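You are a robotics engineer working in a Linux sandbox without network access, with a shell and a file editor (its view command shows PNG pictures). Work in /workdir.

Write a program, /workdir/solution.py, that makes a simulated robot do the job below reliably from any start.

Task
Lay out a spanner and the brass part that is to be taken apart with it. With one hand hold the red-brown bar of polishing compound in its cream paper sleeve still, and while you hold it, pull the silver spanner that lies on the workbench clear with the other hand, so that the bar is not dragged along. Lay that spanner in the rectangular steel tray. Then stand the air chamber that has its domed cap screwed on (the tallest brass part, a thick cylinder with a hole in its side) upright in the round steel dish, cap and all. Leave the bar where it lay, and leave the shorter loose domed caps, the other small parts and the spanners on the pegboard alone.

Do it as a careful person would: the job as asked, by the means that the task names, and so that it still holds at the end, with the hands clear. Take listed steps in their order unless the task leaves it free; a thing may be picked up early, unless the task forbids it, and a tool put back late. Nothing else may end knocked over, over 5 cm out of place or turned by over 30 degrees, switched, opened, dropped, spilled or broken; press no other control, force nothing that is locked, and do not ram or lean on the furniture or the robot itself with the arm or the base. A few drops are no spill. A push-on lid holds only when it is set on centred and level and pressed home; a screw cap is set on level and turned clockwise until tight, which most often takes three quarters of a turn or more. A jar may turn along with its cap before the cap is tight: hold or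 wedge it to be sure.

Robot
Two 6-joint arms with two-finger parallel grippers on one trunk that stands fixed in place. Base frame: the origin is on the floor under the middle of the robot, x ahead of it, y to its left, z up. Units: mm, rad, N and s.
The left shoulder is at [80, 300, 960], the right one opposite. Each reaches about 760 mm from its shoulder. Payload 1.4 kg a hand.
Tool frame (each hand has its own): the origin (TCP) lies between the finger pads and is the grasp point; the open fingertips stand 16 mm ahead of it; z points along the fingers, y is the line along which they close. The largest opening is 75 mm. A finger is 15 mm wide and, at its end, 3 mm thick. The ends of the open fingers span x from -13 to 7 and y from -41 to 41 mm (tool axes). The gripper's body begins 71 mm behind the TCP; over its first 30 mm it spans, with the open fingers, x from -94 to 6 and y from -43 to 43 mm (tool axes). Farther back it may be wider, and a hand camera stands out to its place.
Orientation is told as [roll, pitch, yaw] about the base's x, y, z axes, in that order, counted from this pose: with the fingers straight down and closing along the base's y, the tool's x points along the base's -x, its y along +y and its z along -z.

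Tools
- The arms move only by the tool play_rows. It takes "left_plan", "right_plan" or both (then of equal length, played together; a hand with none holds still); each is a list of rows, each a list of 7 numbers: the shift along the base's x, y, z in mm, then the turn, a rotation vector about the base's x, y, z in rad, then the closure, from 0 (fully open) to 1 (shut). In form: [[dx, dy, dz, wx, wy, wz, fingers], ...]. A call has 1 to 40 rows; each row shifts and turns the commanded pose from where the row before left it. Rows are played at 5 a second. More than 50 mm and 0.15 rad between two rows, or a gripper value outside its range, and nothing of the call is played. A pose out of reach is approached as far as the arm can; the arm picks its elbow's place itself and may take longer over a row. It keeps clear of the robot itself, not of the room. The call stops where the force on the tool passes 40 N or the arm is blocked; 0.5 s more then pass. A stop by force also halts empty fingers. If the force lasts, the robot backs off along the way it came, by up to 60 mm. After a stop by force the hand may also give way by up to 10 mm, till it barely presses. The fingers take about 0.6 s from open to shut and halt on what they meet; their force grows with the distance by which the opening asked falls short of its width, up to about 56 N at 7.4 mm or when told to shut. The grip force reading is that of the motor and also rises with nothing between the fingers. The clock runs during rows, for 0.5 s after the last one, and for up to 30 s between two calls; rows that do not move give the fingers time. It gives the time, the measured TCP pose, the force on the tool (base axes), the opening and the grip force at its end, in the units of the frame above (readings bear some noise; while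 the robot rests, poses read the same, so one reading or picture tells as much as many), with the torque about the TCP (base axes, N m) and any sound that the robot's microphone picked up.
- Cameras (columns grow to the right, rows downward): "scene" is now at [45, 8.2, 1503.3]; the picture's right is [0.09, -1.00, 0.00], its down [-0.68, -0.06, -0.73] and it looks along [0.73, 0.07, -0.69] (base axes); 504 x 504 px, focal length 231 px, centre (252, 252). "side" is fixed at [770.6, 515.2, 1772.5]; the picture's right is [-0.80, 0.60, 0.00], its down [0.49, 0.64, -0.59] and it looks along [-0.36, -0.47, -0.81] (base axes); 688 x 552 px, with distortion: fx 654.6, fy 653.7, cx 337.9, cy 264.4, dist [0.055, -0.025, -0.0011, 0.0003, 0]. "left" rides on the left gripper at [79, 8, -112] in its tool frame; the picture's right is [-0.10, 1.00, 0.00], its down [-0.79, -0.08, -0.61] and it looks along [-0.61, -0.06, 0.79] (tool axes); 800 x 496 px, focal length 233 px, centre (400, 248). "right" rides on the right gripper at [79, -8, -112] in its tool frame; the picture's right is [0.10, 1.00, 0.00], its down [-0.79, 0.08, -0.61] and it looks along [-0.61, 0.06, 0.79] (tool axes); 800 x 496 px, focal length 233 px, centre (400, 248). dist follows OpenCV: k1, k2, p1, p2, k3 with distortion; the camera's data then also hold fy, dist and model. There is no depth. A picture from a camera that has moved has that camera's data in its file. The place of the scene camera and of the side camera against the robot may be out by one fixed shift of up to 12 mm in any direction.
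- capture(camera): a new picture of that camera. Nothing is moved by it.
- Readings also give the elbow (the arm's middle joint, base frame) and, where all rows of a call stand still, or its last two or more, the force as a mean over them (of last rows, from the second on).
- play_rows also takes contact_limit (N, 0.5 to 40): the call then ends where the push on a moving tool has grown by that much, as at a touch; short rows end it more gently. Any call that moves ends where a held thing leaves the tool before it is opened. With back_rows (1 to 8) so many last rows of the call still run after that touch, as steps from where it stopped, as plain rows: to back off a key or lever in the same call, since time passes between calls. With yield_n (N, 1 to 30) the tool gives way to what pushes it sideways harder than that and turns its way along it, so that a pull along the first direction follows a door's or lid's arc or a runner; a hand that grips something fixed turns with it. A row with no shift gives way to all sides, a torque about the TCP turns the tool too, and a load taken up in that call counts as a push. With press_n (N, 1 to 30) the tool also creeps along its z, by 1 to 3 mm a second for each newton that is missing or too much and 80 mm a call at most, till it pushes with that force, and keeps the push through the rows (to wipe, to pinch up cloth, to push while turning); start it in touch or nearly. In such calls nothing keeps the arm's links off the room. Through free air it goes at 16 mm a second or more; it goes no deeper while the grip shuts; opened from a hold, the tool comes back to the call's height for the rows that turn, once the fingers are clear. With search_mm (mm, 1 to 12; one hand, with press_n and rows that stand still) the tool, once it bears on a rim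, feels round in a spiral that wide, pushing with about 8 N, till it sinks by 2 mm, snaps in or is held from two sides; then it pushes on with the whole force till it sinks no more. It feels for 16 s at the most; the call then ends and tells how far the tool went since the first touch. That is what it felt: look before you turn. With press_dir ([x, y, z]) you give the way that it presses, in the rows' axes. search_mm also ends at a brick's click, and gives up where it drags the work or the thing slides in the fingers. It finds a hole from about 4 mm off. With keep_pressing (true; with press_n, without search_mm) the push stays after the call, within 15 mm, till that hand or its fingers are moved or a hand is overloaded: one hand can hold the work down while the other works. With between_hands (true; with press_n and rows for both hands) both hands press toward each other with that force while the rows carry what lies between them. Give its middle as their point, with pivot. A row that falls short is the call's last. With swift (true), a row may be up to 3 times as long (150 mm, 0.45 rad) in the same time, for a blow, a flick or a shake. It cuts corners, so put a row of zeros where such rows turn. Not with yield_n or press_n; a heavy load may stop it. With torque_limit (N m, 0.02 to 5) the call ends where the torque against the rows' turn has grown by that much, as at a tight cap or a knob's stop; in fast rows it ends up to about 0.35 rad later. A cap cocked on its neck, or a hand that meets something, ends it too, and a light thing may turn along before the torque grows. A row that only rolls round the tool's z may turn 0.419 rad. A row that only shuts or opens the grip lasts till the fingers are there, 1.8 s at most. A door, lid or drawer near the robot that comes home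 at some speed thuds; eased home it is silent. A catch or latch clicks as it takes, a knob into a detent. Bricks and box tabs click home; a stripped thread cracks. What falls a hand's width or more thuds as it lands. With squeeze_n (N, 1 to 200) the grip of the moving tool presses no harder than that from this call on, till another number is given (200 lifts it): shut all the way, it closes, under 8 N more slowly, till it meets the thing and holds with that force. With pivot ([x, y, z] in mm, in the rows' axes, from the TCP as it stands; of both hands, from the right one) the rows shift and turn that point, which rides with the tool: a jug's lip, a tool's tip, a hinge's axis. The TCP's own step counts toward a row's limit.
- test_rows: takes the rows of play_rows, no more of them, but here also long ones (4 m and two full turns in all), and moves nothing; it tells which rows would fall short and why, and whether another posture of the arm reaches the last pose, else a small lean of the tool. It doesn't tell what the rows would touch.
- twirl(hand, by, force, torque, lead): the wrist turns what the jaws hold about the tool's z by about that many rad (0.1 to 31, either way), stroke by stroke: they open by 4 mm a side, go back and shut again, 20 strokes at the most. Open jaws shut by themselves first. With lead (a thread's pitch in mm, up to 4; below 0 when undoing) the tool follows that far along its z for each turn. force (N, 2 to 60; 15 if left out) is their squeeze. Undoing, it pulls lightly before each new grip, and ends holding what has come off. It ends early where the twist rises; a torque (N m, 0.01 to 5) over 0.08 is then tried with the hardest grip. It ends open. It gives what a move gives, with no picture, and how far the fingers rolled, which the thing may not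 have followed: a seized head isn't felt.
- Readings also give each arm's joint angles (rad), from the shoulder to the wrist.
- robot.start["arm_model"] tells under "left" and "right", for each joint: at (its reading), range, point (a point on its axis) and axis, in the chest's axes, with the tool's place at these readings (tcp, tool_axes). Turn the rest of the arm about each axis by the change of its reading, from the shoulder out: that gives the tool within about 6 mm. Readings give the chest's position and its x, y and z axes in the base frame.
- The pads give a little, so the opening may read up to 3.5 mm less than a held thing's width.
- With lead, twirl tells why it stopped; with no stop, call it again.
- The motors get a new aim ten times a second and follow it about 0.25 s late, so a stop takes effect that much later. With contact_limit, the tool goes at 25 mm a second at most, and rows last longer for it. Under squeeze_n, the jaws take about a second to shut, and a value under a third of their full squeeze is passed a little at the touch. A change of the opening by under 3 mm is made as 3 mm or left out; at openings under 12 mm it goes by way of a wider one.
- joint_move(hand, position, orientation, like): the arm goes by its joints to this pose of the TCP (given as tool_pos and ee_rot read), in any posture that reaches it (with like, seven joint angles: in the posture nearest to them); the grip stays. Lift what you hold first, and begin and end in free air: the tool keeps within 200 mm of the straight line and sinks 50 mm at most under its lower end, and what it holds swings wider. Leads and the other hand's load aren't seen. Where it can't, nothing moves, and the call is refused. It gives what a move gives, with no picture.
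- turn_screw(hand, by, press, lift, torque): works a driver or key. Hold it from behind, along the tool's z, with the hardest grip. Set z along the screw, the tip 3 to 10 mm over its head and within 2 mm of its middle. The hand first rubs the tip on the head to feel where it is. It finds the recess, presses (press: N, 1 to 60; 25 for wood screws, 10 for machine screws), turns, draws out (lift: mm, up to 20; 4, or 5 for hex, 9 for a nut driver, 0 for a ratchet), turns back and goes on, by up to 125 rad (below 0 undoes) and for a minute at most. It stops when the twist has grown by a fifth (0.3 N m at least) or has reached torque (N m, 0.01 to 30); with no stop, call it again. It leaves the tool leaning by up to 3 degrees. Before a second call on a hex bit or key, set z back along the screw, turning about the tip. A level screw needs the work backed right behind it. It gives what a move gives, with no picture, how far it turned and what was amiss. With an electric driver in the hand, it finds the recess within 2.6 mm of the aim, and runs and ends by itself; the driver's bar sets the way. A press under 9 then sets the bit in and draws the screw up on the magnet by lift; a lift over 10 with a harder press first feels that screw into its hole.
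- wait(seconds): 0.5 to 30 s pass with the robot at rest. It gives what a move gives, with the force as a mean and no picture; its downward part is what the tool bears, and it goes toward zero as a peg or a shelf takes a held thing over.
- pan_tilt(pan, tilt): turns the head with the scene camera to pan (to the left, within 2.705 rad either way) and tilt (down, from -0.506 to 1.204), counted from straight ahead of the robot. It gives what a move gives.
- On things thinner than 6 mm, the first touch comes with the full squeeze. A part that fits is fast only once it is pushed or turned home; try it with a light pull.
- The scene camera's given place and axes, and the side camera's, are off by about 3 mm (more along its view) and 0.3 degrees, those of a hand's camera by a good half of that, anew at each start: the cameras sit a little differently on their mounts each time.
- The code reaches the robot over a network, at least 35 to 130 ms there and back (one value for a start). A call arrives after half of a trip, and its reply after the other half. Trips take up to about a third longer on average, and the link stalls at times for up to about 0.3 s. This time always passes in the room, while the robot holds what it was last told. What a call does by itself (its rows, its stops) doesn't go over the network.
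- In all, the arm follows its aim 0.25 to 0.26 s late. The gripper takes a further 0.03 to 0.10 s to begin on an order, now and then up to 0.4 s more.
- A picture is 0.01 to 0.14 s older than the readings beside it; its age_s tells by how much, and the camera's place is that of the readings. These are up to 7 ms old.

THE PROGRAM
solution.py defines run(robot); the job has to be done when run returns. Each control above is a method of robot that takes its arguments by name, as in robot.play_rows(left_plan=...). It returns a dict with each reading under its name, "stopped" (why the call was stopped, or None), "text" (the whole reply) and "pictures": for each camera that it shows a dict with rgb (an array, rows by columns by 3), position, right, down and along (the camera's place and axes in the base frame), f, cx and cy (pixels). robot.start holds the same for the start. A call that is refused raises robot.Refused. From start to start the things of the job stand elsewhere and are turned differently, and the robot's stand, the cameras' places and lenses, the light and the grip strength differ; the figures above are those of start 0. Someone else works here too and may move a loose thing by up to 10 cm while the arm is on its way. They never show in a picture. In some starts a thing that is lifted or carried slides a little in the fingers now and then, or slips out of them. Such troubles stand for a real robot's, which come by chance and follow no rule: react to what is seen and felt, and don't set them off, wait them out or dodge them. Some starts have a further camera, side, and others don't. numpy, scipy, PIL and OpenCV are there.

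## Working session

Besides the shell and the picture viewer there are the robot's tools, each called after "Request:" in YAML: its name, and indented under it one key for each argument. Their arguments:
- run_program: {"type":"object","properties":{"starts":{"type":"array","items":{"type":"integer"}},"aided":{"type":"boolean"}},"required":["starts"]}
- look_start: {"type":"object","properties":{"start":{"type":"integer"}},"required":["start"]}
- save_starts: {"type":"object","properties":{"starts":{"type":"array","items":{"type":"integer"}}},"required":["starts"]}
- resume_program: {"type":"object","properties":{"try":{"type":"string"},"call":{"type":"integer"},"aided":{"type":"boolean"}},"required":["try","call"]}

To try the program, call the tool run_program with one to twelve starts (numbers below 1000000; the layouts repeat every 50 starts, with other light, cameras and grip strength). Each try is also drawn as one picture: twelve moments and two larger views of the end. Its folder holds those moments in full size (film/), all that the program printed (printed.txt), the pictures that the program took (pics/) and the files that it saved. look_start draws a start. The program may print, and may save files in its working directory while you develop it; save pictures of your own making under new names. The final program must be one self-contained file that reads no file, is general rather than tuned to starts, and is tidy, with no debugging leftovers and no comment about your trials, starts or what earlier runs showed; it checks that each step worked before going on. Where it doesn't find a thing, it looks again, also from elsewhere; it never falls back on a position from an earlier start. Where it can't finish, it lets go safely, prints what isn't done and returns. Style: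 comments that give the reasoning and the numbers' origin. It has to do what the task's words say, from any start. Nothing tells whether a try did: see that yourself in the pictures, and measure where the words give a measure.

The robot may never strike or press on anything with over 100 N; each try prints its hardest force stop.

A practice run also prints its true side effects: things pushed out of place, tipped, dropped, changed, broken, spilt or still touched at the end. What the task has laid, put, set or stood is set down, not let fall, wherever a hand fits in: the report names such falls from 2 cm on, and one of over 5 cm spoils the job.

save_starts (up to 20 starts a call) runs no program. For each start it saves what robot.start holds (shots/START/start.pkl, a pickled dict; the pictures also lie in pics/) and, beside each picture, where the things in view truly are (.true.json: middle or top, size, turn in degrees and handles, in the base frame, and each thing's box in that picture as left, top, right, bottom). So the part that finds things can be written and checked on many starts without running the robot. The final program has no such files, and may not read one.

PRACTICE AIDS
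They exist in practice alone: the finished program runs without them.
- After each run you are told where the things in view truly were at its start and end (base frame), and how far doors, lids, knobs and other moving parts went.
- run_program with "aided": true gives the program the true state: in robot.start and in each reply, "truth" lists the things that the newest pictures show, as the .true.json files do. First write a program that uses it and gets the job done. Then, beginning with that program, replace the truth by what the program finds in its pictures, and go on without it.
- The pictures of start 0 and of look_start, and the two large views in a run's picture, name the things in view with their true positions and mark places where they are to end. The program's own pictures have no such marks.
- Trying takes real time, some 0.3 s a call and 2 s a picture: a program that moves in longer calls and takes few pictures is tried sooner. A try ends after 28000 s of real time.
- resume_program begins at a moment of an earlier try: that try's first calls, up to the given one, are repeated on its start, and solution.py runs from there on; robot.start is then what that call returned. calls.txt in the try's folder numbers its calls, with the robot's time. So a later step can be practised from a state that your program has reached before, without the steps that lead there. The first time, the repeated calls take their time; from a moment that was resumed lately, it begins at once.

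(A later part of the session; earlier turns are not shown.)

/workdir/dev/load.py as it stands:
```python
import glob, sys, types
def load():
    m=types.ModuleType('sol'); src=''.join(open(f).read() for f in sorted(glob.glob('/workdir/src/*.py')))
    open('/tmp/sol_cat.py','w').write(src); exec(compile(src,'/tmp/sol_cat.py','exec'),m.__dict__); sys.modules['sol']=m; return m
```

Request:
run_program:
  starts: [66,109,102,53,56,18]
  aided: true

```text
start 66: the program ran to its end; ended at 177 s after 109 calls; force stops 0; side effects: none; picture: runs/017_start66/film.png
truly, at the start (base frame, mm): bar of polishing compound middle [631.0, 50.0, 893.0], turned 35.0 degrees; 13 mm spanner middle [432.0, 56.0, 884.0], turned -96.0 degrees; parts tray top [544.0, -204.0, 884.0], turned -159.0 degrees; air chamber middle [600.0, 240.0, 901.0], turned -90.0 degrees; dish top [490.0, 452.0, 894.0], turned -143.0 degrees; steel parts dish middle [490.0, 452.0, 901.0], turned -143.0 degrees; steel parts tray middle [544.0, -204.0, 891.0], turned -159.0 degrees; domed cap middle [600.0, 240.0, 942.0], turned -90.0 degrees; threaded pipe nipple middle [688.0, 298.0, 886.0], turned -77.0 degrees; threaded pipe nipple middle [693.0, 286.0, 886.0], turned -77.0 degrees; threaded pipe nipple middle [699.0, 274.0, 886.0], turned -77.0 degrees; tin of wax middle [680.0, -420.0, 891.0], turned -90.0 degrees; lid of the wax tin middle [680.0, -420.0, 900.0], turned -90.0 degrees; threaded pipe nipple middle [702.0, 260.0, 886.0], turned -81.0 degrees; threaded pipe nipple middle [703.0, 247.0, 886.0], turned -81.0 degrees; threaded pipe nipple middle [709.0, 235.0, 886.0], turned -79.0 degrees
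truly, at the end (base frame, mm): bar of polishing compound middle [636.0, 44.0, 893.0], turned 34.0 degrees; 13 mm spanner middle [547.0, -202.0, 888.0], turned -131.0 degrees; parts tray top [545.0, -204.0, 884.0], turned -160.0 degrees; air chamber middle [491.0, 455.0, 915.0], turned 16.0 degrees; dish top [490.0, 452.0, 894.0], turned -143.0 degrees; domed cap middle [491.0, 455.0, 956.0], turned 16.0 degrees; steel parts dish middle [490.0, 452.0, 901.0], turned -143.0 degrees; steel parts tray middle [545.0, -204.0, 891.0], turned -160.0 degrees; hand pump middle [730.0, -330.0, 1003.0], slid to -0.0 (shut 0.0, open 40.0); threaded pipe nipple middle [688.0, 298.0, 886.0], turned -77.0 degrees; clamp ram middle [740.0, -230.0, 1050.0], slid to 0.0 (shut 0.0, open 32.0); threaded pipe nipple middle [693.0, 286.0, 886.0], turned -77.0 degrees; threaded pipe nipple middle [699.0, 274.0, 886.0], turned -77.0 degrees; threaded pipe nipple middle [702.0, 260.0, 886.0], turned -81.0 degrees; threaded pipe nipple middle [703.0, 247.0, 886.0], turned -81.0 degrees; lid of the wax tin middle [680.0, -420.0, 900.0], turned -90.0 degrees
truly, parts that move: vent button slides from 0 (shut) to 4 (open) mm: -0 at the start, -0 to -0 on the way, -0 at the end; hand pump slides from 0 (shut) to 40 (open) mm: -0 at the start, -0 to -0 on the way, -0 at the end; sealing pad slides from 0 (shut) to 13 (open) mm: -0 at the start, -0 to -0 on the way, -0 at the end; clamp ram slides from 0 (shut) to 32 (open) mm: 0 at the start, 0 to 0 on the way, 0 at the end; clamp lever turns from 0 (shut) to 90 (open) degrees: 0 at the start, 0 to 0 on the way, 0 at the end
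Done: the spanner lies in the tray and the chamber stands in the dish.

start 109: the program ran to its end; ended at 856 s after 191 calls; force stops 1, the hardest at 40 N; side effects: spanner was dropped, not set down; 13 mm spanner was let fall 7 cm into its place; picture: runs/017_start109/film.png
truly, at the start (base frame, mm): bar of polishing compound middle [564.0, -40.0, 893.0], turned 42.0 degrees; 13 mm spanner middle [509.0, -173.0, 884.0], turned -158.0 degrees; parts tray top [438.0, -449.0, 884.0], turned 121.0 degrees; air chamber middle [550.0, 90.0, 901.0], turned -90.0 degrees; dish top [477.0, 336.0, 894.0], turned 11.0 degrees; steel parts dish middle [477.0, 336.0, 901.0], turned 11.0 degrees; steel parts tray middle [438.0, -449.0, 891.0], turned 121.0 degrees; domed cap middle [550.0, 90.0, 942.0], turned -90.0 degrees; threaded pipe nipple middle [638.0, 148.0, 886.0], turned -77.0 degrees; threaded pipe nipple middle [643.0, 136.0, 886.0], turned -77.0 degrees; threaded pipe nipple middle [649.0, 124.0, 886.0], turned -77.0 degrees; vent button middle [670.0, -435.0, 912.0], slid to -0.0 (shut 0.0, open 4.0); threaded pipe nipple middle [652.0, 110.0, 886.0], turned -81.0 degrees; threaded pipe nipple middle [679.0, 164.0, 886.0], turned -73.0 degrees; threaded pipe nipple middle [653.0, 97.0, 886.0], turned -81.0 degrees; sealing pad middle [690.0, -380.0, 983.0], slid to -0.0 (shut 0.0, open 13.0)
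truly, at the end (base frame, mm): bar of polishing compound middle [570.0, -42.0, 893.0], turned 43.0 degrees; 13 mm spanner middle [472.0, -367.0, 884.0], turned 125.0 degrees; parts tray top [452.0, -442.0, 889.0], turned 125.0 degrees; air chamber middle [550.0, 90.0, 901.0], turned -90.0 degrees; dish top [477.0, 336.0, 894.0], turned 11.0 degrees; steel parts dish middle [477.0, 336.0, 901.0], turned 11.0 degrees; steel parts tray middle [452.0, -442.0, 896.0], turned 125.0 degrees; clamp ram middle [690.0, -380.0, 1050.0], slid to 0.0 (shut 0.0, open 32.0); domed cap middle [550.0, 90.0, 942.0], turned -90.0 degrees; clamp lever middle [710.0, -358.0, 1090.0], turned to 0.0 degrees (shut 0.0, open 90.0); sealing pad middle [690.0, -380.0, 983.0], slid to -0.0 (shut 0.0, open 13.0); hand pump middle [680.0, -480.0, 1003.0], slid to -0.0 (shut 0.0, open 40.0); threaded pipe nipple middle [638.0, 148.0, 886.0], turned -77.0 degrees; vent button middle [670.0, -435.0, 912.0], slid to -0.0 (shut 0.0, open 4.0); threaded pipe nipple middle [643.0, 136.0, 886.0], turned -77.0 degrees; threaded pipe nipple middle [649.0, 124.0, 886.0], turned -77.0 degrees
truly, parts that move: vent button slides from 0 (shut) to 4 (open) mm: -0 at the start, -0 to -0 on the way, -0 at the end; sealing pad slides from 0 (shut) to 13 (open) mm: -0 at the start, -0 to -0 on the way, -0 at the end; clamp ram slides from 0 (shut) to 32 (open) mm: 0 at the start, 0 to 0 on the way, 0 at the end; hand pump slides from 0 (shut) to 40 (open) mm: -0 at the start, -0 to -0 on the way, -0 at the end; clamp lever turns from 0 (shut) to 90 (open) degrees: 0 at the start, 0 to 0 on the way, 0 at the end; cleaner timer turns from 0 (shut) to 270 (open) degrees: 0 at the start, 0 to 0 on the way, 0 at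 the end
Trying again: the spanner has slipped out.
Trying again: stopped in row 3 (right hand): the force on the tool passed its limit at 40 N (the readings are from after the stop); the commanded pose is now the measured one.
Trying again: the spanner has slipped out.
Trying again: the spanner is nowhere to be seen.
Trying again: the spanner is nowhere to be seen.
Trying again: the spanner is nowhere to be seen.
Trying again: the spanner is nowhere to be seen.
Trying again: the spanner is nowhere to be seen.
Trying again: the spanner is nowhere to be seen.
Trying again: the spanner is nowhere to be seen.
Trying again: the spanner is nowhere to be seen.
Trying again: the spanner is nowhere to be seen.
Not done, as the spanner is nowhere to be seen: the spanner is not in the tray and the chamber is not in the dish.

start 102: the program ran to its end; ended at 173 s after 113 calls; force stops 0; side effects: none; picture: runs/017_start102/film.png
truly, at the start (base frame, mm): bar of polishing compound middle [584.0, 38.0, 893.0], turned -114.0 degrees; 13 mm spanner middle [416.0, -35.0, 884.0], turned -25.0 degrees; parts tray top [433.0, -268.0, 884.0], turned 133.0 degrees; air chamber middle [550.0, 240.0, 901.0], turned -90.0 degrees; dish top [484.0, 459.0, 894.0], turned 11.0 degrees; steel parts tray middle [433.0, -268.0, 891.0], turned 133.0 degrees; steel parts dish middle [484.0, 459.0, 901.0], turned 11.0 degrees; domed cap middle [550.0, 240.0, 942.0], turned -90.0 degrees; threaded pipe nipple middle [638.0, 298.0, 886.0], turned -77.0 degrees; threaded pipe nipple middle [643.0, 286.0, 886.0], turned -77.0 degrees; threaded pipe nipple middle [649.0, 274.0, 886.0], turned -77.0 degrees; threaded pipe nipple middle [652.0, 260.0, 886.0], turned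 -81.0 degrees; threaded pipe nipple middle [653.0, 247.0, 886.0], turned -81.0 degrees; threaded pipe nipple middle [659.0, 235.0, 886.0], turned -79.0 degrees; threaded pipe nipple middle [660.0, 222.0, 886.0], turned -80.0 degrees; threaded pipe nipple middle [662.0, 209.0, 886.0], turned -79.0 degrees
truly, at the end (base frame, mm): bar of polishing compound middle [587.0, 36.0, 893.0], turned -116.0 degrees; 13 mm spanner middle [433.0, -268.0, 888.0], turned -17.0 degrees; parts tray top [433.0, -267.0, 884.0], turned 133.0 degrees; air chamber middle [484.0, 461.0, 915.0], turned -30.0 degrees; dish top [484.0, 459.0, 894.0], turned 11.0 degrees; domed cap middle [484.0, 461.0, 956.0], turned -30.0 degrees; steel parts tray middle [433.0, -267.0, 891.0], turned 133.0 degrees; steel parts dish middle [484.0, 459.0, 901.0], turned 11.0 degrees; hand pump middle [680.0, -330.0, 1003.0], slid to -0.0 (shut 0.0, open 40.0); clamp ram middle [690.0, -230.0, 1050.0], slid to 0.0 (shut 0.0, open 32.0); threaded pipe nipple middle [638.0, 298.0, 886.0], turned -77.0 degrees; clamp lever middle [710.0, -208.0, 1090.0], turned to 0.0 degrees (shut 0.0, open 90.0); sealing pad middle [690.0, -230.0, 983.0], slid to -0.0 (shut 0.0, open 13.0); threaded pipe nipple middle [643.0, 286.0, 886.0], turned -77.0 degrees; threaded pipe nipple middle [649.0, 274.0, 886.0], turned -77.0 degrees; threaded pipe nipple middle [652.0, 260.0, 886.0], turned -81.0 degrees
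truly, parts that move: vent button slides from 0 (shut) to 4 (open) mm: -0 at the start, -0 to -0 on the way, -0 at the end; sealing pad slides from 0 (shut) to 13 (open) mm: -0 at the start, -0 to -0 on the way, -0 at the end; hand pump slides from 0 (shut) to 40 (open) mm: -0 at the start, -0 to -0 on the way, -0 at the end; clamp ram slides from 0 (shut) to 32 (open) mm: 0 at the start, 0 to 0 on the way, 0 at the end; clamp lever turns from 0 (shut) to 90 (open) degrees: 0 at the start, 0 to 0 on the way, 0 at the end
Done: the spanner lies in the tray and the chamber stands in the dish.

start 53: the program ran to its end; ended at 45 s after 20 calls; force stops 0; side effects: none; picture: runs/017_start53/film.png
truly, at the start (base frame, mm): bar of polishing compound middle [497.0, 98.0, 893.0], turned -137.0 degrees; 13 mm spanner middle [465.0, -43.0, 884.0], turned -163.0 degrees; parts tray top [425.0, -311.0, 884.0], turned -105.0 degrees; air chamber middle [550.0, 190.0, 901.0], turned -90.0 degrees; dish top [549.0, 389.0, 894.0], turned -72.0 degrees; steel parts tray middle [425.0, -311.0, 891.0], turned -105.0 degrees; steel parts dish middle [549.0, 389.0, 901.0], turned -72.0 degrees; domed cap middle [550.0, 190.0, 942.0], turned -90.0 degrees; threaded pipe nipple middle [638.0, 248.0, 886.0], turned -77.0 degrees; threaded pipe nipple middle [643.0, 236.0, 886.0], turned -77.0 degrees; threaded pipe nipple middle [649.0, 224.0, 886.0], turned -77.0 degrees; threaded pipe nipple middle [652.0, 210.0, 886.0], turned -81.0 degrees; threaded pipe nipple middle [653.0, 197.0, 886.0], turned -81.0 degrees; tin of wax middle [630.0, -470.0, 891.0], turned -90.0 degrees; lid of the wax tin middle [630.0, -470.0, 900.0], turned -90.0 degrees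; vent button middle [670.0, -335.0, 912.0], slid to -0.0 (shut 0.0, open 4.0)
truly, at the end (base frame, mm): bar of polishing compound middle [497.0, 98.0, 893.0], turned -137.0 degrees; 13 mm spanner middle [465.0, -43.0, 884.0], turned -163.0 degrees; parts tray top [425.0, -311.0, 884.0], turned -105.0 degrees; air chamber middle [550.0, 190.0, 901.0], turned -90.0 degrees; dish top [549.0, 389.0, 894.0], turned -72.0 degrees; domed cap middle [550.0, 190.0, 942.0], turned -90.0 degrees; steel parts tray middle [425.0, -311.0, 891.0], turned -105.0 degrees; steel parts dish middle [549.0, 389.0, 901.0], turned -72.0 degrees; clamp ram middle [690.0, -280.0, 1050.0], slid to 0.0 (shut 0.0, open 32.0); hand pump middle [680.0, -380.0, 1003.0], slid to -0.0 (shut 0.0, open 40.0); clamp lever middle [710.0, -258.0, 1090.0], turned to 0.0 degrees (shut 0.0, open 90.0); sealing pad middle [690.0, -280.0, 983.0], slid to -0.0 (shut 0.0, open 13.0); threaded pipe nipple middle [638.0, 248.0, 886.0], turned -77.0 degrees; threaded pipe nipple middle [643.0, 236.0, 886.0], turned -77.0 degrees; vent button middle [670.0, -335.0, 912.0], slid to -0.0 (shut 0.0, open 4.0); threaded pipe nipple middle [649.0, 224.0, 886.0], turned -77.0 degrees
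truly, parts that move: vent button slides from 0 (shut) to 4 (open) mm: -0 at the start, -0 to -0 on the way, -0 at the end; parts scale tare button slides from 0 (shut) to 2 (open) mm: -0 at the start, -0 to -0 on the way, -0 at the end; hand pump slides from 0 (shut) to 40 (open) mm: -0 at the start, -0 to -0 on the way, -0 at the end; clamp ram slides from 0 (shut) to 32 (open) mm: 0 at the start, 0 to 0 on the way, 0 at the end; clamp lever turns from 0 (shut) to 90 (open) degrees: 0 at the start, 0 to 0 on the way, 0 at the end; sealing pad slides from 0 (shut) to 13 (open) mm: -0 at the start, -0 to -0 on the way, -0 at the end
Not done, as the tray is nowhere to be seen: the spanner is not in the tray and the chamber is not in the dish.

start 56: the program ran to its end; ended at 202 s after 133 calls; force stops 0; side effects: none; picture: runs/017_start56/film.png
truly, at the start (base frame, mm): bar of polishing compound middle [536.0, 119.0, 893.0], turned -167.0 degrees; 13 mm spanner middle [600.0, -175.0, 884.0], turned 172.0 degrees; parts tray top [452.0, -328.0, 884.0], turned -95.0 degrees; air chamber middle [600.0, 190.0, 901.0], turned -90.0 degrees; dish top [473.0, 355.0, 894.0], turned -123.0 degrees; steel parts tray middle [452.0, -328.0, 891.0], turned -95.0 degrees; steel parts dish middle [473.0, 355.0, 901.0], turned -123.0 degrees; domed cap middle [600.0, 190.0, 942.0], turned -90.0 degrees; threaded pipe nipple middle [688.0, 248.0, 886.0], turned -77.0 degrees; threaded pipe nipple middle [693.0, 236.0, 886.0], turned -77.0 degrees; threaded pipe nipple middle [699.0, 224.0, 886.0], turned -77.0 degrees; threaded pipe nipple middle [702.0, 210.0, 886.0], turned -81.0 degrees; tin of wax middle [680.0, -470.0, 891.0], turned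 -90.0 degrees; threaded pipe nipple middle [703.0, 197.0, 886.0], turned -81.0 degrees; lid of the wax tin middle [680.0, -470.0, 900.0], turned -90.0 degrees; vent button middle [720.0, -335.0, 912.0], slid to -0.0 (shut 0.0, open 4.0)
truly, at the end (base frame, mm): bar of polishing compound middle [536.0, 119.0, 893.0], turned -167.0 degrees; 13 mm spanner middle [453.0, -329.0, 888.0], turned -125.0 degrees; parts tray top [452.0, -328.0, 884.0], turned -95.0 degrees; air chamber middle [478.0, 355.0, 915.0], turned -159.0 degrees; dish top [473.0, 355.0, 894.0], turned -123.0 degrees; domed cap middle [478.0, 355.0, 956.0], turned -159.0 degrees; steel parts tray middle [452.0, -328.0, 891.0], turned -95.0 degrees; steel parts dish middle [473.0, 355.0, 901.0], turned -123.0 degrees; clamp ram middle [740.0, -280.0, 1050.0], slid to 0.0 (shut 0.0, open 32.0); hand pump middle [730.0, -380.0, 1003.0], slid to -0.0 (shut 0.0, open 40.0); sealing pad middle [740.0, -280.0, 983.0], slid to -0.0 (shut 0.0, open 13.0); clamp lever middle [760.0, -258.0, 1090.0], turned to 0.0 degrees (shut 0.0, open 90.0); threaded pipe nipple middle [688.0, 248.0, 886.0], turned -77.0 degrees; threaded pipe nipple middle [693.0, 236.0, 886.0], turned -77.0 degrees; vent button middle [720.0, -335.0, 912.0], slid to -0.0 (shut 0.0, open 4.0); threaded pipe nipple middle [699.0, 224.0, 886.0], turned -77.0 degrees
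truly, parts that move: vent button slides from 0 (shut) to 4 (open) mm: -0 at the start, -0 to -0 on the way, -0 at the end; sealing pad slides from 0 (shut) to 13 (open) mm: -0 at the start, -0 to -0 on the way, -0 at the end; hand pump slides from 0 (shut) to 40 (open) mm: -0 at the start, -0 to -0 on the way, -0 at the end; clamp ram slides from 0 (shut) to 32 (open) mm: 0 at the start, 0 to 0 on the way, 0 at the end; clamp lever turns from 0 (shut) to 90 (open) degrees: 0 at the start, 0 to 0 on the way, 0 at the end
Trying again: the spanner has slipped out.
Done: the spanner lies in the tray and the chamber stands in the dish.

start 18: the program ran to its end; ended at 169 s after 108 calls; force stops 0; side effects: none; picture: runs/017_start18/film.png
truly, at the start (base frame, mm): bar of polishing compound middle [424.0, 152.0, 893.0], turned -142.0 degrees; 13 mm spanner middle [395.0, -19.0, 884.0], turned -76.0 degrees; parts tray top [461.0, -288.0, 884.0], turned 46.0 degrees; air chamber middle [550.0, 190.0, 901.0], turned -90.0 degrees; dish top [424.0, 325.0, 894.0], turned 162.0 degrees; steel parts tray middle [461.0, -288.0, 891.0], turned 46.0 degrees; steel parts dish middle [424.0, 325.0, 901.0], turned 162.0 degrees; tin of wax middle [630.0, -470.0, 891.0], turned -90.0 degrees; lid of the wax tin middle [630.0, -470.0, 900.0], turned -90.0 degrees; vent button middle [670.0, -335.0, 912.0], slid to -0.0 (shut 0.0, open 4.0); sealing pad middle [690.0, -280.0, 983.0], slid to -0.0 (shut 0.0, open 13.0); hand pump middle [680.0, -380.0, 1003.0], slid to -0.0 (shut 0.0, open 40.0); clamp ram middle [690.0, -280.0, 1050.0], slid to 0.0 (shut 0.0, open 32.0); domed cap middle [550.0, 190.0, 942.0], turned -90.0 degrees; parts scale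 tare button middle [404.0, 845.0, 899.0], slid to -0.0 (shut 0.0, open 2.0); brass tube brush middle [510.0, -739.0, 887.0], turned -98.0 degrees
truly, at the end (base frame, mm): bar of polishing compound middle [424.0, 152.0, 893.0], turned -142.0 degrees; 13 mm spanner middle [467.0, -291.0, 888.0], turned -165.0 degrees; parts tray top [466.0, -288.0, 884.0], turned 44.0 degrees; air chamber middle [431.0, 326.0, 915.0], turned -60.0 degrees; dish top [424.0, 325.0, 894.0], turned 162.0 degrees; domed cap middle [431.0, 326.0, 956.0], turned -60.0 degrees; steel parts dish middle [424.0, 325.0, 901.0], turned 162.0 degrees; steel parts tray middle [466.0, -288.0, 891.0], turned 44.0 degrees; clamp ram middle [690.0, -280.0, 1050.0], slid to 0.0 (shut 0.0, open 32.0); hand pump middle [680.0, -380.0, 1003.0], slid to -0.0 (shut 0.0, open 40.0); clamp lever middle [710.0, -258.0, 1090.0], turned to 0.0 degrees (shut 0.0, open 90.0); sealing pad middle [690.0, -280.0, 983.0], slid to -0.0 (shut 0.0, open 13.0); threaded pipe nipple middle [638.0, 248.0, 886.0], turned -77.0 degrees; threaded pipe nipple middle [643.0, 236.0, 886.0], turned -77.0 degrees; vent button middle [670.0, -335.0, 912.0], slid to -0.0 (shut 0.0, open 4.0); threaded pipe nipple middle [649.0, 224.0, 886.0], turned -77.0 degrees
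truly, parts that move: vent button slides from 0 (shut) to 4 (open) mm: -0 at the start, -0 to -0 on the way, -0 at the end; sealing pad slides from 0 (shut) to 13 (open) mm: -0 at the start, -0 to -0 on the way, -0 at the end; hand pump slides from 0 (shut) to 40 (open) mm: -0 at the start, -0 to -0 on the way, -0 at the end; clamp ram slides from 0 (shut) to 32 (open) mm: 0 at the start, 0 to 0 on the way, 0 at the end; parts scale tare button slides from 0 (shut) to 2 (open) mm: -0 at the start, -0 to -0 on the way, -0 at the end; clamp lever turns from 0 (shut) to 90 (open) degrees: 0 at the start, 0 to 0 on the way, 0 at the end
Done: the spanner lies in the tray and the chamber stands in the dish.
```

```bash
cd /workdir; cat dev/lg.sh; cat runs/017_start53/log.txt | cut -c1-200; echo; head -150 runs/017_start109/log.txt | cut -c1-210
```

```text
#!/bin/bash
# lg.sh RUNDIR : condensed log
grep -v '^   #' /workdir/runs/$1*/log.txt | cut -c1-${2:-190}
   0s survey 
   #1 l n5 d[  0.    0.  125.7] -> [ 300.9  297.1 1012.3] F[-1.6  0.3 -1.6] op75.0 g0  
   #2 l n9 d[-110.9  272.9   27.7] -> [ 191.3  567.4 1042.9] F[ 0.5 -0.4 -0.8] op75.0 g0  
   #3 r n5 d[  0.    0.  130.8] -> [ 304.7 -300.4 1012.1] F[-1.5 -0.1 -2.9] op75.0 g0  
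   #4 r n9 d[-114.7 -269.6   27.9] -> [ 189.  -568.3 1042.3] F[-0.6  0.9 -0.9] op75.0 g0  
   7s find {'bar': <<run_path>. [<<run_path>.View ob
   7s travel left [ 430.  300. 1100.]
   #7 l n13 d[ 238.7 -267.4   57.1] -> [ 427.5  303.4 1099.2] F[-6.9  1.  -5.2] op75.0 g0  
  10s travel right [ 430. -300. 1100.]
   #8 r n13 d[241.  268.3  57.7] -> [ 430.  -302.  1102.1] F[1.9 0.4 0.4] op75.0 g0  
  view #9 l m0.83 [-6.2  7.   9.6] [ 0.1 -3.7  0.5]
  view #10 r m0.83 [-7.9  3.3  1.5] [-0.2 -0.8 -2.4]
  found bar [491.3 102.6 880. ] y-137 t0 edge 0.65 score 0.61 true [497.  98. 893.] y-137 t0
  found spanner [459.9 -37.4 880. ] y-163 t0 edge 0.55 score 0.54 true [465. -43. 884.] y-163 t1
  MISSING tray
  found dish [544.6 395.  880. ] y0 t0 edge 0.54 score 0.46 true [549. 389. 901.] y-72 t0
  found chamber [544.4 194.5 880. ] y0 t0 edge 0.39 score 0.30 true [550. 190. 901.] y-90 t0
  33s travel left [ 430.  140. 1100.]
   #11 l n6 d[   8.7 -170.4   -8.8] -> [ 438.2  132.4 1092.7] F[-1.5  1.4 -0.2] op75.0 g0  
  37s travel right [ 430. -140. 1100.]
   #12 r n6 d[  7.9 158.7  -3.6] -> [ 439.2 -143.1 1098.5] F[-6.1 -3.7 -6.3] op75.0 g0  
  view #13 l m0.84 [-7.8 -1.9  8. ] [ 0.3 -3.7  0.4]
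  view #14 r m0.85 [-7.3  5.5  1.7] [-0.6 -1.1 -2.3]
  MISSING tray
  48s travel left [ 430.  480. 1100.]
   #15 l n12 d[ -0.4 349.5  -0.7] -> [ 452.5  435.5 1090.1] F[-6.3 -3.  -5.2] op75.0 g0  {'left hand out of reach, approached as far as the arm can': 'row 11 (row 11: joint 4 at its end (1 is at the s
  52s travel right [ 430. -480. 1100.]
   #16 r n11 d[  -1.9 -342.4   -0.2] -> [ 436.3 -485.4 1097.9] F[ 4.9 -2.3  4.2] op75.0 g0  
  view #17 l m0.76 [-5.9 12.   7.6] [ 0.1 -3.5  0.3]
  view #18 r m0.81 [-9.   2.1 -1. ] [-0.1 -0.1 -2.4]
  MISSING tray
  62s leave 
  62s travel left [ 430.  300. 1100.]
   #19 l n5 d[ -16.6 -147.5    2.3] -> [ 437.4  288.1 1088.1] F[-1.2  1.4 -1.2] op75.0 g0  
  66s travel right [ 430. -300. 1100.]
   #20 r n6 d[  2.7 183.3   3.1] -> [ 441.8 -301.  1097.7] F[ 8.  -1.4  6.9] op75.0 g0  
!! Not done, as the tray is nowhere to be seen: the spanner is not in the tray and the chamber is not in the dish.
done 67s 373MB gaps {}

   0s survey 
   #1 l n5 d[  0.    0.  130.7] -> [ 306.1  303.4 1012.5] F[-1.4 -1.  -2.4] op75.0 g0  
   #2 l n9 d[-116.1  266.6   27.5] -> [ 190.1  565.7 1040.3] F[1.  2.  1.2] op75.0 g0  
   #3 r n5 d[  0.    0.  130.6] -> [ 303.5 -300.3 1012.5] F[ 0.2 -0.1 -1.9] op75.0 g0  
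   #4 r n9 d[-113.5 -269.7   27.5] -> [ 190.4 -567.9 1040.6] F[-1.   0.2 -0.1] op75.0 g0  
   7s find {'bar': <<run_path>. [<<run_path>.View ob
   7s travel left [ 430.  300. 1100.]
   #7 l n13 d[ 239.9 -265.7   59.7] -> [ 428.9  304.3 1100.9] F[-3.8  0.7 -4.1] op75.0 g0  
  10s travel right [ 430. -300. 1100.]
   #8 r n13 d[239.6 267.9  59.4] -> [ 430.7 -302.6 1101.6] F[-0.1 -0.6 -1.1] op75.0 g0  
  view #9 l m0.83 [-11.1   8.4   5.3] [0.6 0.3 1.4]
  view #10 r m0.82 [-3.9  0.8  4.1] [-0.  -0.3 -2. ]
  found bar [560.2 -37.1 880. ] y43 t0 edge 0.65 score 0.65 true [564. -40. 893.] y42 t0
  found spanner [ 507.  -169.2  880. ] y-158 t0 edge 0.53 score 0.53 true [ 509. -173.  884.] y-158 t1
  found tray [ 433.6 -448.6  880. ] y121 t0 edge 0.53 score 0.53 true [ 438. -449.  891.] y121 t0
  found dish [471.5 343.3 880. ] y0 t0 edge 0.53 score 0.33 true [477. 336. 901.] y11 t0
  found chamber [546.9  95.3 880. ] y0 t0 edge 0.46 score 0.36 true [550.  90. 901.] y-90 t0
  30s hold_bar 
  34s take left bar 746
  grip u48 z30 yaw180 tilt24 pitch-20
   #11 l n6 d[0. 0. 0.] {'squeeze_n': 200}-> [ 430.5  304.3 1102.4] F[ 1.4 -0.5  0.7] op61.6 g0  
  38s travel left [563.1  11.4 968.8]
   #12 l n19 d[ 143.7 -301.3 -138.9] -> [573.2   4.2 970.9] F[-9.7  9.5 -2.6] op61.6 g0  
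  view #13 l m0.73 [-5.9  6.9  6.9] [0.9 0.2 1.5]
  look bar [558.9 -37.3 880. ] y43 t0 edge 0.66 col 0.34 free 0.91 true [564. -40. 893.] y42 t0
   #14 l n2 d[-6.3  0.9 -3. ] -> [567.5   3.6 957. ] F[ 3.3 -1.9  0.3] op61.6 g0  
   #15 l n4 d[ 10.1  -3.5 -17. ] -> [575.6   0.5 951. ] F[-3.8  4.   0. ] op61.6 g0  
   #16 l n4 d[  5.7  -2.  -19.3] -> [581.   -3.8 929.9] F[-0.7 -1.4  1.2] op61.6 g0  
   #17 l n2 d[ 3.3  1.  -4.8] -> [584.7  -3.6 924.5] F[-2.1  1.4  0.6] op61.6 g0  
  descended to +23.2 (until 24), off line 0.7
  view #18 l m0.77 [-5.5  4.   4.2] [1.  0.2 0.9]
  look bar [560.3 -36.4 880. ] y43 t0 edge 0.69 col 0.24 free 0.69 true [564. -40. 893.] y42 t0
   #19 l n2 d[ 1.5  3.4 -0. ] -> [585.6  -1.4 924.6] F[-4.5  3.4 -0.5] op61.6 g0  
   #20 l n3 d[ 5.   0.3 -9.2] -> [590.   -0.7 917.2] F[-3.9  3.4  0.8] op61.6 g0  
   #21 l n2 d[ 2.3 -1.1 -5.6] -> [592.8  -1.6 910.9] F[-7.5  4.3 -0.7] op61.6 g0  
   #22 l n2 d[ 1.9 -1.2 -4.5] -> [594.   -2.2 910.8] F[-7.   5.   1.2] op61.6 g0  
   #23 l n2 d[ 2.  -0.9 -4.5] -> [597.2  -4.6 911.8] F[ 2.2 -2.   2.6] op61.6 g0  
  descended to +3.8 (until -12), off line 5.2
   #24 l n14 d[0. 0. 0.] {'squeeze_n': 14}-> [600.2  -3.9 909.1] F[-0.7  1.   2.4] op41.4 g11  
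  gripped 41.4
  57s take right spanner 2659
  grip u15 z17 yaw180 tilt0 pitch40
   #25 r n8 d[0. 0. 0.] {'squeeze_n': 200}-> [ 431.4 -302.7 1102.1] F[-2.2 -1.5 -2.2] op47.9 g0  
  60s travel right [ 466.3 -185.4  948.4]
   #26 r n7 d[  38.9  116.5 -157.8] -> [ 471.1 -187.9  943.4] F[4.  0.8 0.9] op47.9 g0  
  view #27 r m0.66 [-5.4  2.9  2.9] [ 0.2  0.1 -2.3]
  look spanner [ 506.  -168.8  880. ] y-158 t0 edge 0.44 col 0.85 free 1.00 true [ 509. -173.  884.] y-158 t1
   #28 r n4 d[  6.7   2.5 -18.7] -> [ 478.4 -184.2  930.9] F[-0.2  0.3  1.8] op47.9 g0  
   #29 r n3 d[  2.2  -0.1 -14.5] -> [ 479.8 -184.2  914.2] F[-0.6 -0.3  1.3] op47.9 g0  
  descended to +22.2 (until 24), off line 1.5
  view #30 r m0.56 [-4.7  3.4  2.5] [ 0.3  0.1 -2.1]
  look spanner [ 507. -169.  880.] y-157 t0 edge 0.34 col 0.80 free 1.00 true [ 509. -173.  884.] y-158 t1
   #31 r n3 d[ 5.4  0.7 -9.7] -> [ 485.9 -182.5  907.2] F[ 0.1 -0.9  2.2] op47.9 g0  
   #32 r n2 d[ 0.6 -0.4 -6.8] -> [ 486.2 -182.8  900. ] F[-2.6  0.2  1. ] op47.9 g0  
   #33 r n2 d[ 2.   0.6 -4.6] -> [ 487.8 -182.7  894.9] F[-2.3 -0.1  0.4] op47.9 g0  
   #34 r n2 d[ 2.1  1.2 -4.5] -> [ 488.6 -182.5  894.7] F[-6.  -1.2  2.9] op47.9 g0  
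   #35 r n2 d[ 1.6  0.6 -4.7] -> [ 489.  -181.8  894.5] F[-5.9 -1.7  6.5] op47.9 g0  
  descended to +0.1 (until -12), off line 0.5
   #36 r n11 d[0. 0. 0.] {'squeeze_n': 40}-> [ 493.3 -180.   894.5] F[-4.8 -2.3  5.5] op13.2 g36  
  gripped 13.2
  81s pull_clear right
   #38 r n3 d[ 0.  0. 12.] -> [ 490.8 -180.3  895.2] F[-5.4 -1.5 -0.3] op13.2 g36  
   #39 r n2 d[ 2.5  0.3 11.3] -> [ 488.8 -181.3  897.5] F[-2.9 -1.  -1.7] op13.2 g37  
   #40 r n2 d[4.5 1.3 9. ] -> [ 491.9 -180.3  900.4] F[ 1.1 -0.9 -2. ] op13.2 g37  
   #41 r n2 d[1.4 0.3 6.1] -> [ 494.6 -179.4  909. ] F[ 2.1  0.3 -4.1] op13.2 g36  
   #42 r n12 d[   0. -120.    0.] -> [ 495.6 -298.7  909.3] F[ 0.5  0.3 -2.3] op13.2 g36  
   #43 r n4 d[ 0.   0.  32.2] -> [ 496.1 -298.7  939.2] F[ 0.4  1.1 -3. ] op13.2 g36  
  93s put right
  view #44 r m0.56 [-4.1  2.7  1.4] [ 0.2  0.6 -1.9] load spanner [ 508.3 -287.1  923.1] y-155 t1 sc 0.39 slip [ 1.8  1.9 -0.5] 0 true [ 511. -291.  926.] y-157 t1
  95s travel right [ 432.  -430.3  951.8]
   #45 r n20 d[ -60.  -134.3   11.1] -> [ 466.  -386.3  984.8] F[ 1.1  0.9 -0.4] op0.0 g2 stopped in row 16 (right hand): the held thing left the tool; the commanded pose is now the measured one {'stopped in ro
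!! Trying again: the spanner has slipped out.
 103s recover spanner the spanner has slip
   #46 r n12 d[0. 0. 0.] {'squeeze_n': 200}-> [ 465.9 -386.5  984.8] F[-1.1 -0.5  0.6] op47.9 g0  
   #47 r n6 d[-9.9 13.2 52.5] -> [ 455.6 -373.9 1029.3] F[-0.2 -1.4 -1.5] op47.9 g0  
   #48 r n2 d[0.4 0.6 8. ] -> [ 456.5 -373.1 1038.8] F[ 1.3 -0.4 -1.4] op47.9 g0  
 110s find ['spanner', 'tray']
 110s travel right [ 430. -300. 1100.]
   #50 r n10 d[-22.4  70.4  59.8] -> [ 436.1 -305.1 1098.1] F[ 0.2 -1.5 -1.2] op47.9 g0  
  view #52 r m0.79 [-3.6  0.1  4.1] [-0.1 -0.2 -2.2]
  found spanner [ 457.4 -358.2  898.8] y124 t2 edge 0.40 score 0.40 true [ 472. -368.  884.] y125 t1
  found tray [ 433.7 -448.8  880. ] y122 t0 edge 0.59 score 0.59 true [ 438. -449.  891.] y121 t0
  MISSING dish [471.5 343.3 880. ] y0 t0 edge 0.31 score 0.15 true [477. 336. 901.] y11 t0
  MISSING chamber [546.9  95.3 880. ] y0 t0 edge 0.00 score 0.00 true [550.  90. 901.] y-90 t0
 128s take right spanner 2038
  grip u-0 z17 yaw180 tilt0 pitch16
   #53 r n4 d[0. 0. 0.] {'squeeze_n': 200}-> [ 436.1 -305.2 1098. ] F[ 0.2 -0.5 -2.2] op47.9 g0  
 138s travel right [ 448.7 -345.2  970.2]
   #54 r n8 d[  16.2  -40.1 -131.9] -> [ 451.2 -340.9  975.5] F[4.8 0.4 2.5] op47.9 g0  
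  view #55 r m0.84 [-1.6  1.6  2.2] [-0.4 -1.1 -1.6]
  look spanner [ 465.6 -359.1  892.6] y125 t5 edge 0.44 col 0.96 free 1.00 true [ 472. -368.  884.] y125 t1
   #56 r n3 d[ 7.4 -8.2  1.1] -> [ 456.1 -350.8  975.4] F[-5.3  1.8 -1.6] op47.9 g0  
   #57 r n4 d[  5.6  -2.1 -19.6] -> [ 463.2 -351.8  958.1] F[-2.2  0.9  0.4] op47.9 g0  
   #58 r n4 d[ -0.5  -2.6 -19.9] -> [ 462.7 -354.9  937.8] F[-0.4  0.5  1.1] op47.9 g0  
   #59 r n2 d[ 0.4  0.  -5.8] -> [ 463.3 -354.9  934.5] F[-0.4  0.7  1.1] op47.9 g0  
   #60 r n2 d[-0.2  0.  -2.5] -> [ 463.4 -354.7  929.8] F[-0.9  0.3  1. ] op47.9 g0  
  descended to +21.8 (until 24), off line 0.4
  view #61 r m0.80 [-1.7  0.2  0.9] [-0.8 -0.7 -1.6]
  look spanner [ 465.  -358.9  892.6] y125 t5 edge 0.47 col 0.62 free 1.00 true [ 472. -368.  884.] y125 t1
   #62 r n3 d[  0.    0.3 -10.3] -> [ 462.7 -354.3  920.1] F[0.6 0.5 1.9] op47.9 g0  
   #63 r n2 d[ 1.  -0.4 -5.3] -> [ 464.2 -354.8  913.9] F[ 1.5 -0.6  1.2] op47.9 g0  
   #64 r n2 d[-0.2 -0.4 -5. ] -> [ 464.7 -355.1  909.7] F[1.4 0.2 1.1] op47.9 g0  
   #65 r n2 d[-0.4 -0.5 -5. ] -> [ 464.6 -355.5  905.6] F[0.  1.2 0.7] op47.9 g0  
   #66 r n2 d[-0.1 -0.4 -5. ] -> [ 465.  -355.4  900.4] F[-0.7  0.8  0.4] op47.9 g0  
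   #67 r n2 d[-0.3 -0.8 -2.9] -> [ 465.  -355.7  900.1] F[3.5 0.1 3.6] op47.9 g0  
   #68 r n2 d[-0.3 -0.5 -2.6] -> [ 464.9 -355.8  900. ] F[5.6 0.1 7.2] op47.9 g0  
   #69 r n2 d[ 0.1 -0.2 -2.5] -> [ 464.6 -355.8  900. ] F[5.6 0.4 8.6] op47.9 g0  
  descended to -9.4 (until -12), off line 0.2
   #70 r n11 d[0. 0. 0.] {'squeeze_n': 40}-> [ 461.1 -358.6  900. ] F[-0.6  0.7  6.5] op16.5 g34  
  gripped 16.5
   #71 r n5 d[ 0.   0.  38.9] -> [ 459.3 -358.3  904.9] F[ 2.  -0.4  2. ] op14.6 g0 stopped in row 3 (right hand): the force on the tool passed its limit at 40 N (the readings are from after the stop); the comm
!! Trying again: stopped in row 3 (right hand): the force on the tool passed its limit at 40 N (the readings are from after the stop); the commanded pose is now the measured one.
 187s recover spanner stopped in row 3 (ri
   #72 r n4 d[ 0.   0.  34.2] -> [ 456.6 -358.   931.9] F[-3.5  0.7 -2.8] op2.2 g36  
!! Trying again: the spanner has slipped out.
 190s recover spanner the spanner has slip
   #73 r n11 d[0. 0. 0.] {'squeeze_n': 200}-> [ 459.  -358.3  932.8] F[ 3.  -0.5  0.7] op48.4 g0  
   #74 r n6 d[-2.2  4.9 54.7] -> [ 456.4 -354.6  987.8] F[-2.2 -0.9 -1.7] op48.4 g0  
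 196s find ['spanner', 'tray']
 196s travel right [ 430. -300. 1100.]
   #76 r n8 d[-24.7  54.4 111.3] -> [ 433.4 -300.5 1099.1] F[ 5.6 -1.   2.7] op48.4 g0  
  view #78 r m0.77 [-3.5  0.4  3.5] [-0.1 -0.2 -2.2]
  MISSING spanner [ 465.  -358.9  892.6] y125 t5 edge 0.12 score 0.08 true [ 472. -367.  884.] y125 t1
  found tray [ 452.1 -445.7  880. ] y124 t0 edge 0.62 score 0.62 true [ 452. -442.  896.] y125 t5
  MISSING dish [471.5 343.3 880. ] y0 t0 edge 0.31 score 0.16 true [477. 336. 901.] y11 t0
  MISSING chamber [546.9  95.3 880. ] y0 t0 edge 0.00 score 0.00 true [550.  90. 901.] y-90 t0
 209s travel right [ 430. -140. 1100.]
   #79 r n6 d[  0.1 160.1  -2.6] -> [ 432.3 -139.6 1099.7] F[-5.2 -3.2 -4.1] op48.4 g0  
  view #80 r m0.77 [-3.9  3.9  4.3] [-0.  -0.7 -1.9]
  MISSING spanner [ 465.  -358.9  892.6] y125 t5 edge 0.19 score 0.14 true [ 472. -367.  884.] y125 t1
 232s travel right [ 430. -480. 1100.]
   #81 r n12 d[   1.6 -344.3   -4. ] -> [ 434.  -482.8 1098.2] F[-2.2  2.4 -2.5] op48.4 g0  
  view #82 r m0.74 [-3.8 -0.4  3.5] [-0.3  0.3 -1.9]
  MISSING spanner [ 465.  -358.9  892.6] y125 t5 edge 0.19 score 0.11 true [ 472. -367.  884.] y125 t1
!! Trying again: the spanner is nowhere to be seen.
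 261s recover spanner the spanner is nowhe
 261s release_bar 
   #83 l n7 d[0. 0. 0.] {'squeeze_n': 200}-> [601.1  -2.9 913.8] F[-5.3  2.9 -1.7] op62.2 g0  
   #84 l n7 d[-28.   11.   57.7] -> [576.3   6.2 965.8] F[ 4.  -3.1  0. ] op62.2 g0  
   #85 l n2 d[-3.2  1.9  5.7] -> [572.3   8.4 972. ] F[ 4.7 -2.4  0.4] op62.2 g0  
 279s travel left [ 430.  300. 1100.]
   #86 l n19 d[-136.8  287.6  123.8] -> [ 437.   295.2 1101.4] F[ 7.1 -1.3  4.9] op62.2 g0  
 282s find ['spanner', 'tray']
 282s travel left [ 430.  300. 1100.]
 282s travel right [ 430. -300. 1100.]
   #87 r n6 d[ -0.2 183.2  -1.7] -> [ 434.6 -300.8 1091.8] F[4.1 0.3 4.3] op48.4 g0  
  view #89 l m0.83 [-10.5   6.6   5.1] [0.6 0.4 1.1]
  view #90 r m0.76 [-4.1  1.3  3.3] [ 0.  -0.2 -1.9]
  found bar [566.  -39.1 880. ] y43 t0 edge 0.67 score 0.67 true [570. -42. 893.] y43 t0
  MISSING spanner [ 465.  -358.9  892.6] y125 t5 edge 0.10 score 0.06 true [ 472. -367.  884.] y125 t1
```

View /workdir/runs/017_start109/film.png

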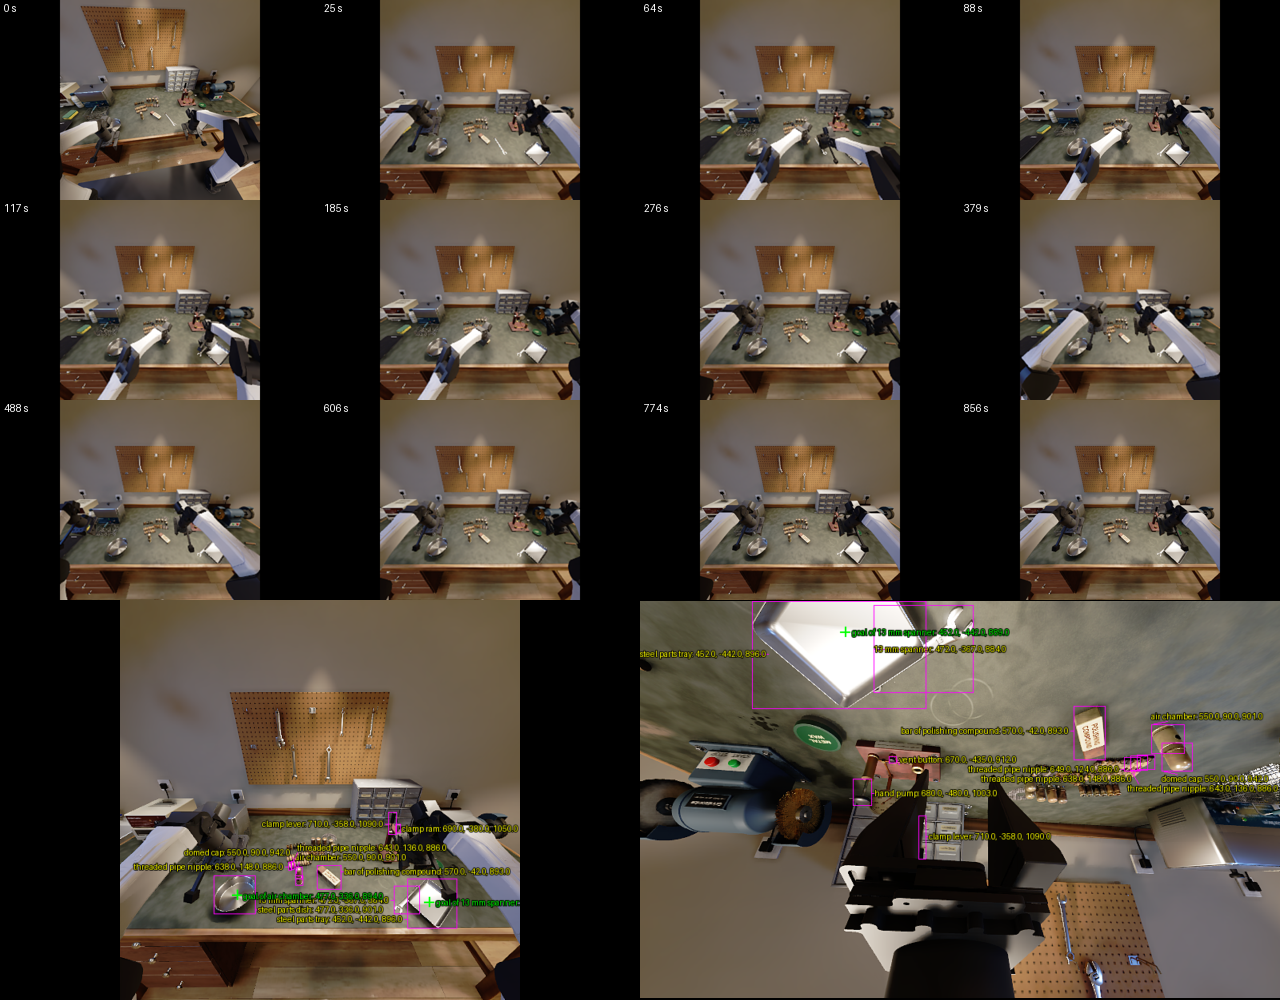

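```bash
cd /workdir/dev; export OMP_NUM_THREADS=1 OPENBLAS_NUM_THREADS=1; cat vs.py data.py surveys.py t_all.py; python vs.py 017_start53 10 14
```

```text
# vs.py run [numbers...] : tile views
import sys,glob,cv2,numpy as np
d=glob.glob('/workdir/runs/'+sys.argv[1]+'*')[0]
fs=[d+'/v%03d.png'%int(n) for n in sys.argv[2:]] or sorted(glob.glob(d+'/v*.png'))
ims=[cv2.imread(f) for f in fs]; n=2 if len(ims)<=6 else 3
if n==3: ims=[cv2.resize(i,None,fx=.66,fy=.66,interpolation=cv2.INTER_AREA) for i in ims]
n=min(n,len(ims))
while len(ims)%n: ims.append(ims[0]*0)
cv2.imwrite('/tmp/o.png',np.vstack([np.hstack(ims[i:i+n]) for i in range(0,len(ims),n)]))
import sys,time,pickle,json; sys.path.insert(0,'/workdir/dev')
from load import load; load()
from sol import *
np.set_printoptions(precision=2,suppress=True,linewidth=190)
N={'bar':'bar of polishing compound','spanner':'13 mm spanner','tray':'steel parts tray','dish':'steel parts dish','chamber':'air chamber'}
def truth(s):
    T={}
    for c in ('scene','left','right','side'):
        try:
            for t in json.load(open(f'/workdir/shots/{s%50}/pics/000_{c}.true.json'))['things']: T.setdefault(t['name'],t)
        except FileNotFoundError: pass
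    out={}
    for n,k in N.items():
        t=T.get(k) or T.get({'tray':'parts tray','dish':'dish'}.get(n)); c=t.get('centre') or t['top']
        out[n]=pose((c[0],c[1],BENCH),about(UP,np.radians(t['yaw'])))
    return out
def save(f,im): cv2.imwrite(f,np.ascontiguousarray(im[...,::-1]))
def tile(ims,n):
    h=max(i.shape[0] for i in ims); w=max(i.shape[1] for i in ims)
    ims=[cv2.copyMakeBorder(i,0,h-i.shape[0],0,w-i.shape[1],0) for i in ims]
    while len(ims)%n: ims.append(np.zeros_like(ims[0]))
    return np.vstack([np.hstack(ims[i:i+n]) for i in range(0,len(ims),n)])
def rgb(v): return np.clip(np.exp(v.log)-8,0,255).astype(np.uint8)
def draw(im,v,shape,T,col=(255,0,255),k=1):
    P,_,f=shape.contour(T[None],place(v.camera),1)
    for u in (v.project(P[0][f[0]])+.5)*k:
        if 0<=u[0]<im.shape[1] and 0<=u[1]<im.shape[0]: im[int(u[1]),int(u[0])]=col
def views(s):
    L=pickle.load(open(f'/workdir/runs/005_start{s}/log.pkl','rb'))
    v0=View(L[0]); v0.tag='scene'; M=BenchMap(v0); out=[v0]
    for c in L[2:]:
        v=View(c); v.tag=c['tag']; v.cam=c['cam']; m=np.ones(v.free.shape,np.uint8)
        cv2.fillPoly(m,[np.array([[335,200],[350,200],[350,330],[455,330],[455,200],[475,200],[600,320],[530,496],[280,496],[200,330]])],0); v.free*=m
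        v.fix,v.match=M.register(v,np.array(c['read'][c['cam']+'_tool_pos'])); out.append(v)
    return M,out
import glob
def runviews(run):
    d=glob.glob('/workdir/runs/'+run+'*')[0]; C=pickle.load(open(d+'/calls.pkl','rb')); out={}
    for r in pickle.load(open(d+'/views.pkl','rb')):
        rep=C[r['n']][2]; cam=C[r['n']][1]['camera']; v=View(rep['pictures'][cam]); v.as_read=v.camera; v.camera=r['camera']; v.free=np.float32(r['free']); v.tcp=r['tcp']; v.held=r['held']; v.found=r['found']; v.truth={t['name']:t for t in rep.get('truth') or []}; v.cam=cam; v.n=r['n']; out[r['n']]=v
    return C,out
def crop(v,shape,Ts,k=3,pad=25,cols=((255,0,255),(0,255,0),(0,255,255))):
    im=cv2.resize((255*(rgb(v)/255.)**.7).astype(np.uint8),None,fx=k,fy=k,interpolation=cv2.INTER_CUBIC)
    for T,c in zip(Ts,cols):
        P,_,f=shape.contour(T[None],place(v.camera),1)
        for u in (v.project(P[0][f[0]])+.5)*k: cv2.circle(im,(int(u[0]),int(u[1])),1,c,-1)
    uv=v.project(apply(Ts[0],shape.solid)); a=np.maximum(uv.min(0)-pad,0).astype(int)*k; b=(uv.max(0)+pad).astype(int)*k
    return im[a[1]:b[1],a[0]:b[0]]
# cache of survey views (scene + two lookouts), registered; from any run's pics
from data import *
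from PIL import Image
import os,re
def pic(f):
    j=json.load(open(f[:-4]+'.json')); j['rgb']=np.array(Image.open(f).convert('RGB')); return j
def build(d):
    fs=sorted(f for f in glob.glob(d+'/pics/*.png') if not os.path.basename(f).startswith('000'))[:3]
    if [f.split('_')[-1] for f in fs]!=['scene.png','left.png','right.png']: return None
    class R:
        start=pickle.load(open('/workdir/shots/0/start.pkl','rb'))
        def capture(s,camera): return {'pictures':{camera:pic(fs[['scene','left','right'].index(camera)])}}
    job=Job(R()); v=job.capture('scene'); job.bench=BenchMap(v); out=[v]
    for arm in job.arms:
        mount=np.linalg.inv(Arm(R(),arm.hand).read)@View(R.start['pictures'][arm.hand]).camera
        arm.read=job.capture(arm.hand).camera@np.linalg.inv(mount)
    out+=[job.hand_view(a) for a in job.arms]
    return [dict(f=f,camera=v.camera,free=np.packbits(v.free>0),ground=np.float16(v.ground[::4,::4])) for f,v in zip(fs,out)]
def load_survey(d):
    c='/workdir/dev/cache/'+d.split('/')[-1]+'.pkl'
    if not os.path.exists(c): os.makedirs('/workdir/dev/cache',exist_ok=True); pickle.dump(build(d),open(c,'wb'))
    L=pickle.load(open(c,'rb'))
    if L is None: return None
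    out=[]
    for r in L:
        v=View(pic(r['f'])); v.camera=r['camera']; v.free=np.float32(np.unpackbits(r['free'])[:v.free.size].reshape(v.free.shape))
        v.ground=cv2.resize(np.float32(r['ground']),(350,760)); out.append(v)
    return out
def surveys(*pats):
    for p in pats:
        for d in sorted(glob.glob('/workdir/runs/'+p+'*')):
            V=load_survey(d)
            if V: yield d.split('/')[-1],V,truth(int(d.split('start')[-1]))
if __name__=='__main__':
    for tag,V,T in surveys(*sys.argv[1:]): print(tag,end=' ',flush=True)
from surveys import *
names=sys.argv[1].split(',')
for tag,V,T in surveys(*(sys.argv[2:] or ('008','013','014'))):
    b=polish(SHAPES['bar'],V,T['bar']); off=place(b.pose)-place(T['bar']); s=tag.ljust(13)
    for n in names:
        S=SHAPES[n]
        F=sum([search(S,V[k:]+V[:k],pose((530,0,BENCH)),(220,600)) for k in range(1)],[])
        F.sort(key=lambda f:-f.score); e=lambda f,m: place(f.pose)-place(T[m])-off
        s+=' | %s e%.2f s%.2f err%s'%(n,F[0].edges,F[0].score,e(F[0],n)[:2].round(0))
        far=[f for f in F if np.linalg.norm(e(f,n))>60]
        if far: 
            m=min(T,key=lambda m:np.linalg.norm(e(far[0],m))); s+=' far %.2f %s %.0f'%(far[0].score,m,np.linalg.norm(e(far[0],m)))
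    print(s,flush=True)
```

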